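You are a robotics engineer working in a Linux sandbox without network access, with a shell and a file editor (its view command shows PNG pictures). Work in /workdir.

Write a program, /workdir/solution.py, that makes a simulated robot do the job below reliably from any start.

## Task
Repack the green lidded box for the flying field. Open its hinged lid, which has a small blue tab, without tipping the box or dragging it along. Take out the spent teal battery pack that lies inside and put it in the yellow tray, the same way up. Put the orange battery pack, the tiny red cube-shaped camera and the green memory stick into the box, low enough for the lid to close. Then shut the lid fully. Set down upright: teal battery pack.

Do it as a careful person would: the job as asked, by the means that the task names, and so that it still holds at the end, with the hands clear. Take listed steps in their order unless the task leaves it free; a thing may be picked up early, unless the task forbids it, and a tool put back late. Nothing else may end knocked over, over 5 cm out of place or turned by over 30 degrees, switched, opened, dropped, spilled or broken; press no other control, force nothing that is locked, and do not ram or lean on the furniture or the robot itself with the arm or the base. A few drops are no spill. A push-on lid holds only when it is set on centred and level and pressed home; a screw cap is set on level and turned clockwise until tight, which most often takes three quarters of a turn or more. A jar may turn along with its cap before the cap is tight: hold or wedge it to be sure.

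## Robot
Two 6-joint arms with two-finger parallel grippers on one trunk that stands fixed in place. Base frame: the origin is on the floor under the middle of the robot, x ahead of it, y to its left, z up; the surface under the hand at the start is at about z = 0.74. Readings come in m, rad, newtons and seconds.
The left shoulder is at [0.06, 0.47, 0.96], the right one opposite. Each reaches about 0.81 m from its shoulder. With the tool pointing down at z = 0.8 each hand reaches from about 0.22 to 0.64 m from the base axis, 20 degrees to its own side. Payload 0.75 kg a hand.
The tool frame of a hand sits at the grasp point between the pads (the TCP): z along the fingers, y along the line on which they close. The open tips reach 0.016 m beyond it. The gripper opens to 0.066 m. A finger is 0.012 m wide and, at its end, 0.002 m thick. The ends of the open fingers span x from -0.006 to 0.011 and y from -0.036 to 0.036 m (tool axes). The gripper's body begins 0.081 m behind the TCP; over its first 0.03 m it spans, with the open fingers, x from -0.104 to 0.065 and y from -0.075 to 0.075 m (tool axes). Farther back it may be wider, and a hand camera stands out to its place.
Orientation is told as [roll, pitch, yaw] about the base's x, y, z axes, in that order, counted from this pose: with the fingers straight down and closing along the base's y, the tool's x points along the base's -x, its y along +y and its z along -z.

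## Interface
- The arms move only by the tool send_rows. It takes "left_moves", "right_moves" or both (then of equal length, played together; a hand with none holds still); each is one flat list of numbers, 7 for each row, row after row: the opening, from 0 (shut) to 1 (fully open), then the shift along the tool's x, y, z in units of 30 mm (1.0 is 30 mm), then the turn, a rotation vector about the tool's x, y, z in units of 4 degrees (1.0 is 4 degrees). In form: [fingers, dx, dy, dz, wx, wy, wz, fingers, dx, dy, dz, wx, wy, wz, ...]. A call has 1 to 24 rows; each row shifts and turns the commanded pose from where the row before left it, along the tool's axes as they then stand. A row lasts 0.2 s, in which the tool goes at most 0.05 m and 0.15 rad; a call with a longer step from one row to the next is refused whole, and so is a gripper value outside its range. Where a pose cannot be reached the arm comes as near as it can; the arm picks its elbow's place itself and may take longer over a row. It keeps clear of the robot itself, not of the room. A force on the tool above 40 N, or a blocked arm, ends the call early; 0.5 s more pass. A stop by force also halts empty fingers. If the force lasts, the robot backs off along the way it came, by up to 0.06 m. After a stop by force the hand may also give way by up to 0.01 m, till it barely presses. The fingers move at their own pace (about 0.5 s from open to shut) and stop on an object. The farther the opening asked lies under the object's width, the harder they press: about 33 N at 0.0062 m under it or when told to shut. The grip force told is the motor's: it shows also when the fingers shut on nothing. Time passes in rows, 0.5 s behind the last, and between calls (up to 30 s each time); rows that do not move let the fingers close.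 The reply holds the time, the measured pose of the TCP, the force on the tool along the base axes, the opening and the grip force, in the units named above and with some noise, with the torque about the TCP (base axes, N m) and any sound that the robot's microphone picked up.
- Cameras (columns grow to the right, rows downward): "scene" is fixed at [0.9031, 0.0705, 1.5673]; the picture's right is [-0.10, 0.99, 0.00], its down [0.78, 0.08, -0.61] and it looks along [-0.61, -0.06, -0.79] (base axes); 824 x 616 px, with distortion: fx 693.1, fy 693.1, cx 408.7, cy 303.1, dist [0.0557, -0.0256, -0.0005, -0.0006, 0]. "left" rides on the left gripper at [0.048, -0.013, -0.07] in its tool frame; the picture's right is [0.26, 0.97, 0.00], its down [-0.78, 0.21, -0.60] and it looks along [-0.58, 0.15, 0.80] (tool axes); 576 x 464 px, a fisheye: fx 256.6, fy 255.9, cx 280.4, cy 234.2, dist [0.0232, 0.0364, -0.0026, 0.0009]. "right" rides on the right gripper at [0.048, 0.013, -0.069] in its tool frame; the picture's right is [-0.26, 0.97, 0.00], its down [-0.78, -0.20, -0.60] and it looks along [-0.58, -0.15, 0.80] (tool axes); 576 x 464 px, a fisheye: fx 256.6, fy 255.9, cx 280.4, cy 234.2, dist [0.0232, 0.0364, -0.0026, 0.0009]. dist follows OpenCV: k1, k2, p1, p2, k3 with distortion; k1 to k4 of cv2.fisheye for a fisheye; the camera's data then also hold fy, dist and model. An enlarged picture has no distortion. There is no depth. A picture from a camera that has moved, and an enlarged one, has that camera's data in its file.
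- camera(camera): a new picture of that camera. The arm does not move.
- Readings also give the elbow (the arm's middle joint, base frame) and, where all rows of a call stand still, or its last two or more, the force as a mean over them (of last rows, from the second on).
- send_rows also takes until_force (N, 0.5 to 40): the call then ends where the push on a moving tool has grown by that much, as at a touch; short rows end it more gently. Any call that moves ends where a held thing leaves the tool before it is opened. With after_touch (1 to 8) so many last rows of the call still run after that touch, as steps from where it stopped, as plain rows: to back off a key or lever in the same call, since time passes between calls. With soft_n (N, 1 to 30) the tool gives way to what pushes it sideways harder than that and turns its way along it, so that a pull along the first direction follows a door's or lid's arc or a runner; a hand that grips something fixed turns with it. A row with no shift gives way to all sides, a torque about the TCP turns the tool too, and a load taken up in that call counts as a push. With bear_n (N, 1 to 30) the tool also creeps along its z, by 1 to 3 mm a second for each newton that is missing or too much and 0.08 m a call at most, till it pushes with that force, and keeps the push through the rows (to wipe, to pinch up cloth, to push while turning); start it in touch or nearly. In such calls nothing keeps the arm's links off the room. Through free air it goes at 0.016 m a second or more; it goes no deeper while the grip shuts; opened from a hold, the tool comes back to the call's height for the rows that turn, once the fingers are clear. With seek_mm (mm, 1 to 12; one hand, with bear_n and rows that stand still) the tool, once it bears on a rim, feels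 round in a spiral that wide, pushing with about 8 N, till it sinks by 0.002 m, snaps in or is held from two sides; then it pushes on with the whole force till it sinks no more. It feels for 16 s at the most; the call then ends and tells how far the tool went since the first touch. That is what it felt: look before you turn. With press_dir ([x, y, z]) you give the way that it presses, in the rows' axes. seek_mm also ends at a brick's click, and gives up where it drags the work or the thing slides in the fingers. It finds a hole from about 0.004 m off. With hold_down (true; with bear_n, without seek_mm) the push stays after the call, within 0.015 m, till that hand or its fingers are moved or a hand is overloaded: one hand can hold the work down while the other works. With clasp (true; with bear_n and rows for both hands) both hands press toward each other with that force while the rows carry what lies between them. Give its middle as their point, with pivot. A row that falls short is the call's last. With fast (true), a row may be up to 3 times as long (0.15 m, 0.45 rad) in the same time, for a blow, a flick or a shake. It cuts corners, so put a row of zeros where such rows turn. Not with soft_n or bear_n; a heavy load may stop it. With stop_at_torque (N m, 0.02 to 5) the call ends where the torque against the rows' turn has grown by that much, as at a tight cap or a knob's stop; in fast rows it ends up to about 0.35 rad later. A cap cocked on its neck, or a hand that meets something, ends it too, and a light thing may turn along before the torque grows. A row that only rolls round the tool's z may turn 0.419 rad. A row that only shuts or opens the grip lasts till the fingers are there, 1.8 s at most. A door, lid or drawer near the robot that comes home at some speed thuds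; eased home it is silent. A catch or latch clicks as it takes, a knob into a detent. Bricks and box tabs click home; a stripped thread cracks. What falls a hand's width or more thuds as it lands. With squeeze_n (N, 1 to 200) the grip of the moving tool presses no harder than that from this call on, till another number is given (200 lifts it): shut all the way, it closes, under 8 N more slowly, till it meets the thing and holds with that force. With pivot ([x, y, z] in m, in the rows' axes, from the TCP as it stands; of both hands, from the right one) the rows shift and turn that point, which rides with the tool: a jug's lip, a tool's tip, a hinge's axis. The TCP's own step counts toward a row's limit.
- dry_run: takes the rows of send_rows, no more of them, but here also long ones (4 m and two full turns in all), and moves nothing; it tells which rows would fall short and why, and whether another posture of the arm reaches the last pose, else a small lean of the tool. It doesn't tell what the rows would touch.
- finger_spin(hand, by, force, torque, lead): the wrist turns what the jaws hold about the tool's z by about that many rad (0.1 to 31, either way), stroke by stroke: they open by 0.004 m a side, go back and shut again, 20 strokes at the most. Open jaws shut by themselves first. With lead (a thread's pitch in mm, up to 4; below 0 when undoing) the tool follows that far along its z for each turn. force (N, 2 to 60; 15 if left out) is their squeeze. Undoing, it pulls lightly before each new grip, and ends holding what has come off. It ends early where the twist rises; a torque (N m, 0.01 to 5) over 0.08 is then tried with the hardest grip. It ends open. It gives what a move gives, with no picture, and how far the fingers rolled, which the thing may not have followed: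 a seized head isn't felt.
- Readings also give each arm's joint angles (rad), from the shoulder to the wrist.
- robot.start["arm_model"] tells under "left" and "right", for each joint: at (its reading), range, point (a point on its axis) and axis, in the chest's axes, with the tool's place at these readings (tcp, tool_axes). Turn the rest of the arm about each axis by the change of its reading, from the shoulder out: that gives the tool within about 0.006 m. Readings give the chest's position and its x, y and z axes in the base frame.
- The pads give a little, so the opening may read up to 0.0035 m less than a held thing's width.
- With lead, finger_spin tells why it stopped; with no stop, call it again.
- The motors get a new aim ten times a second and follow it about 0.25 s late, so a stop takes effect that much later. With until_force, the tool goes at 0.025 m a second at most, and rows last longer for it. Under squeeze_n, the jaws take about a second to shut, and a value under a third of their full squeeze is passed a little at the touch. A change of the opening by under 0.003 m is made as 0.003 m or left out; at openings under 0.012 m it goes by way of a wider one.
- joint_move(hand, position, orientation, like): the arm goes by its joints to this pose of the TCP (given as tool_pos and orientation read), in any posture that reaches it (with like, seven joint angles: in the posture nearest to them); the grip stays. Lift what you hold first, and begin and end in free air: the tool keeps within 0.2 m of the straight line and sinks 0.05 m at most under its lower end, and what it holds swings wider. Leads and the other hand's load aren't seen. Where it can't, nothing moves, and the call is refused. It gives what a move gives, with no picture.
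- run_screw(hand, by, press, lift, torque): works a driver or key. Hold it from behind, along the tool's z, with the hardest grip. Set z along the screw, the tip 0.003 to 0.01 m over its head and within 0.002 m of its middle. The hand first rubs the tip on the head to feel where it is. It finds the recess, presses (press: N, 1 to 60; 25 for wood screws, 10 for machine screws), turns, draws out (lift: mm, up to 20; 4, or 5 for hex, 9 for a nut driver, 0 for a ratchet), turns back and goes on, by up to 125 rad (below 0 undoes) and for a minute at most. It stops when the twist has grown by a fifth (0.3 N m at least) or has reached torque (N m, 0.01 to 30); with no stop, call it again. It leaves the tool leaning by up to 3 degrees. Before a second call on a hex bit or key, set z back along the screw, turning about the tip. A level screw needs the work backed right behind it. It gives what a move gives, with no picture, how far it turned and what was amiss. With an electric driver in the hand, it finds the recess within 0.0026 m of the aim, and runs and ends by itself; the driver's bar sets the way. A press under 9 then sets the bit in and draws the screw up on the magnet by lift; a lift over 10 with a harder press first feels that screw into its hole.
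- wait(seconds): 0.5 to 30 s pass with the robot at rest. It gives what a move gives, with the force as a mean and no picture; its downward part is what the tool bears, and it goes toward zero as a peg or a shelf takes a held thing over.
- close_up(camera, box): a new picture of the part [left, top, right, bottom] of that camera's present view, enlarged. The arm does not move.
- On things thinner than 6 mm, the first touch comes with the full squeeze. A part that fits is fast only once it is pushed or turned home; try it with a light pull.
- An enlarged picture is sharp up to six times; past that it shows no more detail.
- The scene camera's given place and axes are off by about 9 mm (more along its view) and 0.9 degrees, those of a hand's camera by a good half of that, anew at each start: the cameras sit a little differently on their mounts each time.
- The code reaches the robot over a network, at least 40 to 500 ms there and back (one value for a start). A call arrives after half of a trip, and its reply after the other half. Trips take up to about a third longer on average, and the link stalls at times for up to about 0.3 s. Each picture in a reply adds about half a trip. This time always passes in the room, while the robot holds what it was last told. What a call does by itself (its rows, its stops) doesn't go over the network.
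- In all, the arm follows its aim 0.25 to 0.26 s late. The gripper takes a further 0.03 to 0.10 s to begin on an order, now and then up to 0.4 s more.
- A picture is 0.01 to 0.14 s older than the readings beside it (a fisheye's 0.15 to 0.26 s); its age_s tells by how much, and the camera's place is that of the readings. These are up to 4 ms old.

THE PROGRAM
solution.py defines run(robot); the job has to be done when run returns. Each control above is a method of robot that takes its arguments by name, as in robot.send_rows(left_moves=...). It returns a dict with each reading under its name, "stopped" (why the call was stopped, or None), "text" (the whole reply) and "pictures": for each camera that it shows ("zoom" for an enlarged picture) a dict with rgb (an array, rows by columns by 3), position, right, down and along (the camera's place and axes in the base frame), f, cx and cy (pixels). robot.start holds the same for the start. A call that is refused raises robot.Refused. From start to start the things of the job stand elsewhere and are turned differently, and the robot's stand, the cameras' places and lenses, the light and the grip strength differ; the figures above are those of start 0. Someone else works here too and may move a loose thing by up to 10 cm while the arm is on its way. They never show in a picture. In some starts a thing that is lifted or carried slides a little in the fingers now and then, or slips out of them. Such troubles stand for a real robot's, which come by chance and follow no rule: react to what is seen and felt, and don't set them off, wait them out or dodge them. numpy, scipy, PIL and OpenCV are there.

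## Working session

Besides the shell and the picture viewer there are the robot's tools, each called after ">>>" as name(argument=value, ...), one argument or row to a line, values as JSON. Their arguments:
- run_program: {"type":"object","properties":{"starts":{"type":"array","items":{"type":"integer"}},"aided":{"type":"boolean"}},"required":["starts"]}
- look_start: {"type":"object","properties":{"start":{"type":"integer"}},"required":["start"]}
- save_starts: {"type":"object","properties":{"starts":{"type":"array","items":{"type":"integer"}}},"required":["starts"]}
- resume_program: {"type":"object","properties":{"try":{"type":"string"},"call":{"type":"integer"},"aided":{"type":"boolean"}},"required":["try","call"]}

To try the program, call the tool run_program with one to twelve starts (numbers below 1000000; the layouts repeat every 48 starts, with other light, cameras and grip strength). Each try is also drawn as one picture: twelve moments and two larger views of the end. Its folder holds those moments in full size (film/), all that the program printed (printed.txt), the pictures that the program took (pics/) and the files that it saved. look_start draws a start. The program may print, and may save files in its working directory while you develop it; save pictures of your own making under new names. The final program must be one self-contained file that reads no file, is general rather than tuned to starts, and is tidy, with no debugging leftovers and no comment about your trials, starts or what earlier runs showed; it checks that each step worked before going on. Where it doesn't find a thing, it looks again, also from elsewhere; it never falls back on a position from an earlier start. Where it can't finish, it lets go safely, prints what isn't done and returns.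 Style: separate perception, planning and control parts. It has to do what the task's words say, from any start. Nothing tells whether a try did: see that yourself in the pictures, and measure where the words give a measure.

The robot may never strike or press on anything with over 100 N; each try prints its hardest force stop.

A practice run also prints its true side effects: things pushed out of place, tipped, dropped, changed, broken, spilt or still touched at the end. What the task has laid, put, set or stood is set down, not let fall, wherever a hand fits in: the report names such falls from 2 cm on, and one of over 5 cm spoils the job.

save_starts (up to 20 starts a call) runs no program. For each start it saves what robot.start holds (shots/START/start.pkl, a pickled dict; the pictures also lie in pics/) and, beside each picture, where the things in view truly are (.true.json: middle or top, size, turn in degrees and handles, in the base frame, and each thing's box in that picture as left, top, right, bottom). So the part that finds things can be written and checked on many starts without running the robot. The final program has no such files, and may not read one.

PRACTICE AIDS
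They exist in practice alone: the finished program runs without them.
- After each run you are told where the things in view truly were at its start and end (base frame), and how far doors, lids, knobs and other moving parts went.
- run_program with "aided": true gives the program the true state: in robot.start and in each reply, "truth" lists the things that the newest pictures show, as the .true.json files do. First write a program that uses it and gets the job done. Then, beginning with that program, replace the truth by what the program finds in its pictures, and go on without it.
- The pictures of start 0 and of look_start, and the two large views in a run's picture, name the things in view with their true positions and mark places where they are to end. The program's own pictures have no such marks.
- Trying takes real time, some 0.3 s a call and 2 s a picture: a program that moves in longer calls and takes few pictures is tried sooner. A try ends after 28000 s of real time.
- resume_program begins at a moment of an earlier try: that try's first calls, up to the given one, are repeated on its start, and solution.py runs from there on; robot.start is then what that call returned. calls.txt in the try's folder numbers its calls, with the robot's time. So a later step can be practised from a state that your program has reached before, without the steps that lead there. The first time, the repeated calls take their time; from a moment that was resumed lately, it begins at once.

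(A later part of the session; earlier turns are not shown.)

```bash
cd /workdir && ls && wc -l src/*.py dev/*.py && cat mk.sh && cat src/e_task.py
```

```text
__pycache__
dev
mk.sh
mont.py
pics
runs
shots
solution.py
src
start0
summ.py
v
   200 src/a_geometry.py
   627 src/b_perception.py
   539 src/c_planning.py
   143 src/d_control.py
   428 src/e_task.py
    30 dev/cal.py
    26 dev/catch_run.py
     9 dev/chk.py
    20 dev/cs.py
    12 dev/dbg.py
    25 dev/ex.py
    16 dev/exp.py
    27 dev/fg.py
    20 dev/fg2.py
    68 dev/fing.py
    43 dev/fitlib.py
    29 dev/gap.py
    36 dev/geo.py
    63 dev/harness.py
    18 dev/hyst.py
    11 dev/hyst2.py
    14 dev/hyst3.py
    17 dev/hyst4.py
    23 dev/hyst_run.py
    21 dev/kin.py
    16 dev/kp.py
    65 dev/lib.py
    20 dev/load.py
    38 dev/mkcal.py
     8 dev/mp.py
     9 dev/mv.py
   158 dev/old_control.py
   137 dev/old_geometry.py
    16 dev/plan48.py
    39 dev/rp.py
    11 dev/seam.py
    10 dev/seam2.py
    13 dev/t.py
    32 dev/tarm.py
    16 dev/tc.py
    13 dev/tlid.py
     9 dev/tp.py
    42 dev/tpl.py
     8 dev/tru.py
    11 dev/vf.py
    13 dev/vf2.py
    14 dev/x_catch.py
   158 dev/x_control.py
  3321 total
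#!/bin/bash
# mk.sh dev [override.py] | final
cd /workdir
if [ "$1" = final ]; then cat src/[a-e]_*.py | grep -v '^ *trace(' > solution.py; else cat src/[a-e]_*.py $2 dev/harness.py > solution.py; fi
python -m py_compile solution.py && wc -l solution.py


# ----------------------------------------------------------------------------
# The job
# ----------------------------------------------------------------------------

NEW_THINGS = ("orange pack", "camera", "stick")


class Setback(Exception):
    """A step did not work; it may be tried anew from the state in which things now are."""


class Worker:
    """Looking and getting about."""

    def __init__(self, robot):
        self.models = [ArmModel(robot.start, side) for side in ("left", "right")]
        self.rig, self.world = Rig(robot, self.models), World(self.models)
        self.arms, self.held = self.rig.arms, None
        self.world.observe(robot.start["pictures"]["scene"])
        for arm in self.arms.values():
            self.world.observe(robot.start["pictures"][arm.side], arm.model, arm.q, arm.width)
        for arm in self.arms.values():
            self.rig.align(arm)

    def obstacles(self, parked=True):
        """What is in the way, with the other arm parked or where it is now."""
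        things = {name: self.world[name] for name in self.world.floors}
        postures = {model: rest_joints(model) if parked else arm.q for model, arm in self.arms.items()}
        return Obstacles(things, self.world.clutter, postures)

    def look(self, arm=None):
        """Take in a picture of this arm's camera, or of the scene camera; returns the names of what it showed."""
        if arm is None:
            return self.world.observe(self.rig.picture("scene"), held=self.held).found
        self.rig.hold(arm)
        return self.world.observe(self.rig.picture(arm.side), arm.model, arm.q, arm.width, self.held).found

    def follow(self, arm, path):
        if not self.rig.move({arm: path}):
            raise Setback(f"the {arm.side} arm was stopped")

    def glide(self, arm, path, step):
        """Follow a path at about this step a row."""
        self.follow(arm, np.vstack([joint_line(a, b, step) for a, b in zip([arm.goal, *path], path)]))

    def travel(self, arm, q, opening=None):
        """Go to q by a free way, with the fingers set to this opening on the way."""
        holding = self.held and self.held.model is arm.model
        opening = arm.opening if opening is None else opening
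        balls = self.held.balls if holding else np.vstack([hand_balls(arm.opening), hand_balls(opening)])
        corners = route(self.obstacles(parked=False), arm.model, arm.goal, q, balls)
        if corners is None:
            raise Setback(f"no free way for the {arm.side} arm")
        arm.opening = opening
        legs = [joint_line(a, b, 0.02 if holding else 0.03) for a, b in zip([arm.goal, *corners], corners)]
        self.follow(arm, np.vstack([[*leg, leg[-1]] for leg in legs]))

    def park(self, arm):
        if np.any(abs(arm.goal - rest_joints(arm.model)) > 0.1):
            self.travel(arm, rest_joints(arm.model))

    def take_turn(self, model):
        """The arm of this model, once the other is out of its way."""
        for other, arm in self.arms.items():
            if other is not model:
                self.park(arm)
        return self.arms[model]

    def overview(self):
        """Look with the scene camera, with both arms out of its way."""
        for arm in self.arms.values():
            self.park(arm)
        return self.look()

    def view(self, model, target, distance):
        """Look at a point from about this distance with this arm, if it can."""
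        for q in viewpoints(self.obstacles(), model, target, distance, self.arms[model].goal)[:1]:
            arm = self.take_turn(model)
            self.travel(arm, q, OPEN_WIDTH)
            return self.look(arm)
        return []

    def find(self, name):
        """Unless a thing's place is known, look for it: from the scene camera, then all over the table."""
        if name in self.world or name in self.overview():
            return
        spots = [self.world[holder].origin for holder in ("box", "tray") if holder in self.world]
        spots += [np.array([x, y, TABLE_Z]) for y in (-0.2, 0.0, 0.2) for x in (0.28, 0.5)]
        for spot in spots:
            for model in sorted(self.models, key=lambda model: np.linalg.norm(spot - model.kin.shoulder)):
                if name in self.view(model, spot, 0.27):
                    return
        raise Setback(f"the {name} is nowhere to be seen")

    def survey(self):
        """Let each arm look at the box from two places, which also shows how far its readings are off."""
        self.find("box")
        for model in self.models:
            for offset, distance in ((0.06, 0.34), (0.14, 0.24)):
                middle = self.world["box"].origin
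                self.view(model, middle + offset * unit((model.kin.shoulder - middle) * [1, 1, 0]), distance)


class Catch:
    """Undoing the catch. With the box clamped between the hands, one fingertip of the front hand bears down in
    the seam under the lid, and the hand rolls about it till the other fingertip has lifted the tab."""

    def __init__(self, worker, front, rear):
        self.worker, self.rig, self.box = worker, worker.rig, worker.world["box"]
        self.front, self.rear = front, rear
        self.pry, self.stay = worker.arms[front.model], worker.arms[rear.model]

    def heights(self):
        """Of the fingertip at the seam and of the one under the tab."""
        return [self.box.local(self.pry.point(self.front.tip * [1, side, 1]))[2] for side in (1, -1)]

    def joints(self, height, roll=0.0):
        return self.front.joints(self.box, 0.0, height - self.front.point[2], roll)

    def go(self, q):
        done = self.rig.move({self.pry: [q], self.stay: [self.rear.joints(self.box)]})
        trace("catch", self.box.local(self.pry.point(self.front.tip, q))[2].round(4) * 1e3, self.box.local(self.pry.point(self.front.tip)) * 1e3, round(self.heights()[1] * 1e3, 1), self.box.local(self.stay.point(self.rear.tip)) * 1e3)
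        if not done:
            raise Setback("an arm was stopped at the catch")

    def clamp(self, force, down=0.0):
        self.pry.push(force * self.box.axes @ self.front.inward - down * Z, self.front.tip)
        self.stay.push(force * self.box.axes @ self.rear.inward, self.rear.tip)
        self.pry.relax()
        self.stay.relax()
        trace("clamp", force, down)
        self.go(self.pry.goal)

    def find_seam(self):
        """Slide the fingertip up the wall till it is held. Returns its height there."""
        expected = self.worker.world.seam_height(self.rig.picture(self.pry.side), self.pry.model, self.pry.q, self.front.tip)
        trace("expected", expected and round(expected * 1e3, 1))
        seam = self.heights()[0]
        for height in seam + np.arange(0.003, 0.022, 0.0015):
            self.go(self.joints(height))
            before, seam = seam, self.heights()[0]
            if seam - before < 0.0003 and seam > 0.065 and height - seam > 0.003 or seam > BOX_HEIGHT + 0.003:
                break
        return seam

    def prise(self, seam):
        for roll in np.arange(rad(2), PRY_ROLL, rad(2)):
            self.go(self.joints(seam, roll))
            pivot, lifter = self.heights()
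            if abs(pivot - seam) > 0.004 or lifter > pivot - 0.0015:
                break

    def undo(self, squeeze):
        try:
            self.go(self.joints(self.front.point[2]))
            for force in (8, 16):
                self.clamp(force)
            seam = self.find_seam()
            self.pry.relax(self.joints(seam))
            self.clamp(squeeze, 6)
            self.prise(seam)
            for share in (0.5, 0.0):
                self.clamp(share * squeeze, share * 6)
        finally:
            self.worker.world.disturb(LID_RESTING / 2)
            for arm in (self.pry, self.stay):
                arm.push(np.zeros(3))
            self.rig.move({self.pry: self.pry.shifted(self.box.axes @ [0, -0.03, 0.006], 0.006),
                           self.stay: [self.rear.joints(self.box, 0.004)]})
        self.worker.follow(self.pry, self.pry.shifted(self.box.axes @ [0, -0.04, 0.04]))
        self.worker.look(self.pry)


class Lid:
    """Opening and shutting the box."""

    def __init__(self, worker):
        self.worker, self.rig, self.world = worker, worker.rig, worker.world
        self.squeeze = 25.0

    def angle(self):
        return self.world["box"].pose[3]

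    def is_open(self):
        return self.angle() > LID_OPEN - rad(9)

    def is_shut(self):
        return self.angle() < LID_AJAR

    def open_further(self):
        if self.is_shut():
            self.undo_catch()
        elif self.angle() < rad(35):
            self.lift()
        else:
            self.push(LID_OPEN)

    def shut_further(self):
        self.push(LID_HALF_OPEN if self.angle() > LID_HALF_OPEN + rad(15) else 0.0)

    def place_braces(self):
        """Bring both hands close to their walls, looking on the way."""
        worker = self.worker
        *braces, cost = catch_braces(worker.obstacles(), worker.models)
        if not np.isfinite(cost):
            raise Setback("no room for the hands at the catch")
        for brace in braces:
            arm = worker.arms[brace.model]
            worker.travel(arm, brace.approach(self.world["box"])[0], brace.opening)
            for stage in (1, 2):
                worker.look(arm)
                worker.glide(arm, [brace.approach(self.world["box"])[stage]], 0.012)
                self.rig.settle(arm)
        return braces

    def undo_catch(self):
        Catch(self.worker, *self.place_braces()).undo(self.squeeze)

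    def lift(self):
        """Raise the lid by its tab. The other hand may stay behind the box, as a stop."""
        stroke = lifting_stroke(self.worker.obstacles(parked=False), self.worker.models)
        self.lead(stroke, LID_HALF_OPEN)

    def push(self, target):
        stroke = pushing_stroke(self.worker.obstacles(), self.worker.models, target)
        if stroke.model:
            self.worker.take_turn(stroke.model)
        self.lead(stroke, target)

    def lead(self, stroke, target):
        worker = self.worker
        if stroke.path is None:
            raise Setback("no arm can get at the lid")
        arm = worker.arms[stroke.model]
        trace("stroke", arm.side, round(stroke.cost, 1), round(np.degrees(target)))
        worker.travel(arm, stroke.path[0], 0.0)
        self.rig.settle(arm)
        try:
            worker.glide(arm, stroke.path[1:-1], 0.007)
            trace("led", arm.lag(TIP) * 1e3)
            if target == 0:
                self.press_home(arm)
            worker.glide(arm, stroke.path[-1:], 0.012)
        finally:
            self.world.disturb(target)
        worker.look()
        if target == 0:
            self.inspect()

    def press_home(self, arm):
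        """Press on the lid, harder and harder, till the catch clicks."""
        for force in (5, 10, 15, 20, 25, 30):
            if "click" in self.rig.text:
                break
            arm.push(-force * Z, TIP)
            done = self.rig.move({arm: arm.shifted(-0.0007 * Z)})
            trace("press", force, self.world["box"].local(arm.point(TIP)) * 1e3)
            if not done:
                break
        arm.push(np.zeros(3))
        self.rig.hold(arm)

    def inspect(self):
        """Look at the seam of the lid from the front."""
        worker = self.worker
        front, _, _ = catch_braces(worker.obstacles(), worker.models)
        arm = worker.take_turn(front.model)
        worker.travel(arm, front.approach(self.world["box"])[0], OPEN_WIDTH)
        worker.look(arm)


class Packer:
    """Moving the loose things."""

    def __init__(self, worker):
        self.worker, self.rig, self.world = worker, worker.rig, worker.world
        self.stage = None

    def is_home(self, name):
        floor = TRAY_FLOOR if name == "teal pack" else BOX_FLOOR
        return name in self.world and self.world[name].floor == TABLE_Z + floor

    def homes(self, name):
        """The spots at which a thing may end."""
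        if name == "teal pack":
            return spots_in_tray(self.world["tray"])
        waiting = sum(other != name and not self.is_home(other) for other in NEW_THINGS)
        return spots_in_box(self.world["box"], name, waiting, [model.kin.shoulder for model in self.worker.models])

    def bring_nearer(self, name):
        """Move a thing to its place, or to a spot on the way there."""
        worker = self.worker
        if not worker.held:
            worker.find("tray" if name == "teal pack" else "box")
            worker.find(name)
            if self.is_home(name):
                return
            self.pick_up(best_transfer(worker.obstacles(), name, worker.models, lambda _: self.homes(name)))
        self.set_down()

    def refit(self, grasp):
        """The same grasp on the thing as it is now known to lie."""
        for fresh in grasps(self.worker.obstacles(), grasp.name, grasp.model, like=grasp):
            if fresh.cost < grasp.cost + 6:
                return fresh
        raise Setback(f"the {grasp.name} does not lie as planned")

    def pick_up(self, transfer):
        worker, grasp = self.worker, transfer.grasp
        if grasp is None:
            raise Setback("no way to move it")
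        name, arm = grasp.name, worker.take_turn(grasp.model)
        trace("pick", name, arm.side, grasp.choice, round(grasp.cost, 1), round(transfer.cost, 1), transfer.staged)
        worker.travel(arm, grasp.path[-1], grasp.opening)
        if name not in worker.look(arm):
            self.world.forget(name)
            raise Setback(f"the {name} is not where it was")
        grasp = self.refit(grasp)
        worker.travel(arm, grasp.path[-1])
        near = len(grasp.path) // 2
        worker.glide(arm, grasp.path[:near - 1:-1], 0.012)
        self.rig.settle(arm)
        worker.look(arm)
        grasp = self.refit(grasp)
        if np.linalg.norm(arm.point(TIP, grasp.path[near]) - arm.point(TIP)) > 0.015:
            raise Setback(f"the {name} has been moved")
        worker.glide(arm, grasp.path[near::-1], 0.008)
        trace("down", arm.lag(TIP) * 1e3)
        if np.linalg.norm(arm.lag(TIP)) > 0.008:
            worker.glide(arm, grasp.path[1:], 0.012)
            raise Setback(f"the fingers met something beside the {name}")
        self.rig.set_opening(arm, max(grasp.width - 0.009, 0.0))
        trace("shut", arm.width * 1e3, arm.lag(TIP) * 1e3)
        self.world.forget(name)
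        if not self.holds(arm, grasp):
            self.rig.set_opening(arm, grasp.opening)
            worker.glide(arm, grasp.path[1:], 0.012)
            raise Setback(f"the fingers missed the {name}")
        worker.held, self.stage = grasp, transfer.spots if transfer.staged else None
        worker.glide(arm, grasp.path[1:], 0.01)

    @staticmethod
    def holds(arm, grasp):
        return -0.005 < arm.width - grasp.width < 0.006

    def placing(self, grasp):
        """The path up from where the held thing is best set down, and the floor there."""
        obstacles = self.worker.obstacles()
        for spots in (self.stage or self.homes(grasp.name), spots_on_table(obstacles, grasp.name, grasp.model.kin.shoulder)):
            for path, cost in placings(obstacles, grasp, spots):
                trace("placing", round(cost, 1), spots.floor)
                return path, spots.floor
        raise Setback(f"no place for the {grasp.name}")

    def set_down(self):
        worker, grasp = self.worker, self.worker.held
        arm = worker.arms[grasp.model]
        worker.travel(arm, self.placing(grasp)[0][-1])
        worker.look(arm)
        path, floor = self.placing(grasp)
        worker.travel(arm, path[-1])
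        self.rig.settle(arm)
        worker.glide(arm, path[::-1], 0.008)
        for _ in range(8):
            trace("touch", arm.lag(TIP) * 1e3, round(arm.width * 1e3, 1))
            if arm.lag(TIP)[2] > 0.0045:
                break
            worker.follow(arm, arm.shifted(-0.003 * Z))
        if not self.holds(arm, grasp):
            raise Setback(f"the {grasp.name} has slipped out")
        worker.follow(arm, arm.shifted((arm.lag(TIP)[2] - 0.002) * Z))
        self.rig.set_opening(arm, release_width(grasp))
        worker.held = None
        self.world.expect(grasp.name, grasp.thing(arm.q, floor).pose, floor)
        worker.glide(arm, path[1:], 0.01)
        worker.look(arm)

    def clear_way_for_lid(self, name):
        """Move a thing to a handy spot if the open lid would be in the way of taking it."""
        worker = self.worker
        if not worker.held:
            worker.find(name)
            transfer = early_transfer(worker.obstacles(), name, worker.models, lambda _: self.homes(name))
            if transfer.grasp is None:
                return True
            self.pick_up(transfer)
        self.set_down()
        return True

    def check_grip(self):
        """After a setback: is the thing still between the fingers?"""
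        grasp = self.worker.held
        if grasp and not self.holds(self.worker.arms[grasp.model], grasp):
            self.worker.held = None


def persist(step, done, packer, tries=7):
    """Repeat a step till it reports or `done` shows that its goal is reached."""
    for _ in range(tries):
        if done():
            return True
        try:
            if step():
                return True
        except Setback as setback:
            print("Trying again:", setback)
            trace("SETBACK", setback)
            packer.check_grip()
    return done()


def run(robot):
    worker = Worker(robot)
    lid, packer = Lid(worker), Packer(worker)
    worker.survey()
    for name in NEW_THINGS:
        persist(lambda: packer.clear_way_for_lid(name), lambda: False, packer)
    if not persist(lid.open_further, lid.is_open, packer):
        return print("NOT opened")
    for name in ("teal pack", *NEW_THINGS):
        if not persist(lambda: packer.bring_nearer(name), lambda: packer.is_home(name), packer):
            return print("NOT moved", name)
    if not persist(lid.shut_further, lid.is_shut, packer):
        return print("NOT shut")
    worker.overview()
    print("done")
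```

```bash
cd /workdir && cat src/d_control.py && cat dev/harness.py dev/x_catch.py
```

```text
# ----------------------------------------------------------------------------
# Control
# ----------------------------------------------------------------------------

ROW_SHIFT, ROW_TURN, MOST_ROWS = 0.03, rad(4), 24
MOST_FORCE = 33.0


class Arm:
    """One arm: where it is (q), where it is meant to be (goal), and what it is told in order to get there (aim)."""

    SAG = np.array([0, 3.18, 1.5, 19, 9, 0]) * 1e-3
    PLAY = np.array([2.5, 11, 7, 3, 3.4, 3.2]) * 1e-3
    PLAY_BY_WEIGHT = np.array([0, 1.2, 0, 0, 0, 0]) * 1e-3
    STIFFNESS = np.array([172.0, 320.0, 370.0, 62.0, 130.0, 30.0])

    def __init__(self, model, start):
        self.model, self.kin, self.side = model, model.kin, model.side
        self.read(start)
        self.opening = self.width
        self.forget_command()

    def read(self, reply):
        self.q, self.width = self.model.joints(reply), reply[self.side + "_width"]

    def forget_command(self):
        """After a stop the robot takes the pose that it has reached as its command."""
        self.aim, self.goal = self.q.copy(), self.q.copy()
        self.way, self.trim, self.load = np.zeros((3, 6))

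    def point(self, local=np.zeros(3), q=None):
        position, tool = self.model.pose(self.q if q is None else q)
        return position + tool @ local

    def lag(self, local=np.zeros(3)):
        """How far a point of the tool is from where it is meant to be."""
        return self.point(local) - self.point(local, self.goal)

    def shifted(self, shift, step=0.02):
        """A straight path from the goal on; it stands still if the arm cannot go that way."""
        path = self.model.line(self.goal, self.point(q=self.goal) + shift, step=step)
        return self.goal[None] if path is None else path

    def push(self, force, local=np.zeros(3)):
        """From the next move on, let a point of the tool push with this force."""
        lever = self.model.pose(self.q)[1] @ local
        self.load = self.kin.jacobian(self.q).T @ np.r_[force, np.cross(lever, force)]

    def relax(self, q=None):
        """Stop working against friction, and take q as the goal without meaning to go there."""
        self.way, self.goal = np.zeros(6), self.goal if q is None else q

    def aim_for(self, q):
        """The command that brings the joints to q against sag and friction, there to push as wanted.
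        Friction shows in the force reading, so under load it is made up for only as far as the limit allows."""
        self.way = np.where(abs(q - self.goal) > 3e-4, np.sign(q - self.goal), self.way)
        self.goal, weight = q, self.kin.weight(q)
        friction = self.way * (self.PLAY + self.PLAY_BY_WEIGHT * abs(weight))
        extra = self.load / self.STIFFNESS + friction
        if self.load.any():
            options = [extra - share * friction for share in np.linspace(0, 1, 11)]
            torques = (np.array(options) + q - self.q) * self.STIFFNESS
            forces = np.linalg.norm(np.linalg.solve(self.kin.jacobian(q).T, torques.T)[:3], axis=0)
            extra = options[np.argmin(np.maximum(forces, MOST_FORCE))]
        return q - self.SAG * weight + extra + self.trim

    def step_to(self, aim):
        """The shift and turn, in the tool's axes, from the present command to another."""
        (p0, p1), (r0, r1) = self.kin.pose(np.array([self.aim, aim]))
        return r0.T @ (p1 - p0), turn_vector(r0.T @ r1)

    def rows_needed(self, aim):
        shift, swing = self.step_to(aim)
        return int(max(np.linalg.norm(shift) / 0.045, np.linalg.norm(swing) / 0.135)) + 1

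    def row(self, aim):
        shift, swing = self.step_to(aim)
        self.aim = aim
        return [float(v) for v in (np.clip(self.opening / OPEN_WIDTH, 0, 1), *shift / ROW_SHIFT, *swing / ROW_TURN)]


class Rig:
    """Both arms and the link to the robot."""

    def __init__(self, robot, models):
        self.robot, self.text = robot, ""
        self.arms = {model: Arm(model, robot.start) for model in models}

    def take(self, reply):
        self.text = reply["text"]
        for arm in self.arms.values():
            arm.read(reply)
            if reply["stopped"]:
                arm.forget_command()
        return not reply["stopped"]

    def picture(self, camera):
        return self.robot.camera(camera=camera)["pictures"][camera]

    def move(self, paths):
        """Play {arm: joint path} together, a pose or less a row; False if the robot stopped early."""
        rows = {arm: [] for arm in paths}
        for index in range(max(len(path) for path in paths.values())):
            aims = {arm: arm.aim_for(path[min(index, len(path) - 1)]) for arm, path in paths.items()}
            count = max(arm.rows_needed(aim) for arm, aim in aims.items())
            for arm, aim in aims.items():
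                rows[arm] += [arm.row(between) for between in np.linspace(arm.aim, aim, count + 1)[1:]]
        for first in range(0, len(rows[arm]), MOST_ROWS):
            moves = {arm.side + "_moves": sum(own[first:first + MOST_ROWS], []) for arm, own in rows.items()}
            if not self.take(self.robot.send_rows(**moves)):
                return False
        return True

    def hold(self, arm, rows=1):
        return self.move({arm: [arm.goal] * rows})

    def set_opening(self, arm, opening):
        arm.opening = opening
        return self.hold(arm, 3)

    def align(self, arm):
        """Have the robot's command, which the rows only change, set to a known pose: the present one."""
        q = arm.q
        position, tool = arm.kin.pose(q)
        orientation = Rotation.from_matrix(tool @ DOWN).as_euler("xyz")
        reached = self.take(self.robot.joint_move(hand=arm.side, position=position.tolist(),
                                                  orientation=orientation.tolist(), like=arm.kin.to_reading(q)))
        arm.forget_command()
        arm.aim = q if reached else arm.q

    def settle(self, arm, tolerance=0.0012):
        """In free air, take out what the arm still lacks of its goal."""
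        for _ in range(3):
            if np.linalg.norm(arm.lag(TIP)) < tolerance:
                break
            lack = arm.goal - arm.q
            arm.trim = np.clip(arm.trim + 0.8 * lack * (np.sign(lack) == arm.way), -0.03, 0.03)
            goal, arm.goal = arm.goal, arm.goal - lack * (abs(lack) > 0.002)
            if not self.move({arm: [goal]}):
                return False
        return True

# ---- development harness ----
import pickle as _pk, time as _tm, traceback as _tb
np.set_printoptions(suppress=True, linewidth=250, precision=1)
_LOG = open('log.txt', 'w', buffering=1)
_TXT = open('texts.txt', 'w', buffering=1)
_print = print
def print(*a, **k): _print(*a, file=_LOG)
_S = dict(truth={}, events=[], calls=0, last=None, worker=None)
_NM = {'box':'battery safe','tray':'yellow reject tray','orange pack':'orange','teal pack':'teal','camera':'mini camera','stick':'memory stick'}
def _note(reply):
    for t in reply.get('truth') or []:
        n = t['name']
        if n == 'battery pack': n = 'teal' if max(t['size'][2], sorted(t['size'])[1]) > 0.041 else 'orange'
        _S['truth'][n] = t
def _state():
    T = _S['truth']
    if 'battery safe' not in T: return ''
    b = T['battery safe']; _S.setdefault('b0', np.array(b['centre']))
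    return 'box %s y%.0f t%.0f lid %.1f' % ((np.array(b['centre']) - _S['b0']) * 1e3, b['yaw'], b['tilt'], T.get('battery safe lid', {}).get('now', -1))
def trace(*a):
    r = _S['last']
    print('[%d]' % _S['calls'], *a, '|', *(['F', np.array(r['right_wrist_force']).round(), np.array(r['left_wrist_force']).round()] if r and a[0] in ('catch','press') else []), _state())
class _Spy:
    def __init__(s, robot): s.r, s.start, s.Refused = robot, robot.start, robot.Refused; _note(s.start)
    def __getattr__(s, k):
        def f(**kw):
            _S['calls'] += 1
            r = getattr(s.r, k)(**kw); _note(r)
            if 'left_tool_pos' in r:
                _S['last'] = r; _print('[%d]' % _S['calls'], k, r['text'], file=_TXT)
                x = [l for l in r['text'].split('\n') if l and not l.startswith(('left', 'right', 'chest', 't:', 'stops so far'))]
                if x or r['stopped']: print('[%d]' % _S['calls'], '!!', (r['stopped'] or '')[:110], x if not r['stopped'] else [l for l in x if r['stopped'] not in l], np.array(r['right_wrist_force']).round(), np.array(r['left_wrist_force']).round(), _state())
            return r
        return f
def _c(x): return x.side if isinstance(x, ArmModel) else dict(held=x.name, side=x.model.side, corners=x.corners, origin=x.origin, axes=x.axes) if isinstance(x, Grasp) else x
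def _wrap(name):
    old = getattr(World, name)
    def f(self, *a, **k):
        out = old(self, *a, **k)
        _S['events'].append((name, [_c(x) for x in a], {n: _c(x) for n, x in k.items()}, dict(_S['truth']), _S['calls']))
        if name == 'observe':
            T = _S['truth']; s = ''
            for n in out.found:
                if n == 'seam': s += ' seam'; continue
                p = self[n].pose; t = T.get(_NM[n])
                if t is None: s += ' %s(%.0f,%.0f,%.0f)' % (n[:3], p[0]*1e3, p[1]*1e3, np.degrees(p[2])); continue
                c = np.array(t['centre'][:2]); y = rad(t['yaw'])
                if n == 'camera': y -= np.pi / 2; c = c - 0.0055 * np.array([np.cos(y), np.sin(y)])
                s += ' %s(%.0f,%.0f,%.0f)' % (n[:3], *(p[:2] - c) * 1e3, np.degrees(wrap(p[2] - y, 2*np.pi if n in ('box','camera') else np.pi)))
                if n == 'box': s += 'lid%.1f/%.1f' % (np.degrees(p[3]), T.get('battery safe lid', {}).get('now', -1))
            print('[%d]' % _S['calls'], 'see', a[1].side if len(a) > 1 and a[1] else 'scene', s)
        return out
    setattr(World, name, f)
for _n in ('observe', 'seam_height', 'disturb', 'expect', 'forget'): _wrap(_n)
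_run = run
def run(robot):
    t0 = _tm.time()
    try: _run(_Spy(robot))
    except Exception: _tb.print_exc(file=_LOG); _print(_tb.format_exc()[-300:])
    print('calls', _S['calls'], 'real %.0f' % (_tm.time() - t0), 'sim', _S['last'] and _S['last']['t'], _state())
    st = {k: v for k, v in robot.start.items() if k != 'pictures'}
    _pk.dump((st, _S['events']), open('events.pkl', 'wb'))


def run(robot):
    worker = Worker(robot)
    lid = Lid(worker)
    worker.survey()
    for _ in range(2):
        try:
            lid.undo_catch()
        except Setback as s:
            trace("SETBACK", s)
        trace("lid", round(np.degrees(lid.angle()), 1), round(np.degrees(worker.world.lid_spread()), 2))
        if _S['truth']['battery safe lid']['now'] > 1.5:
            break
```

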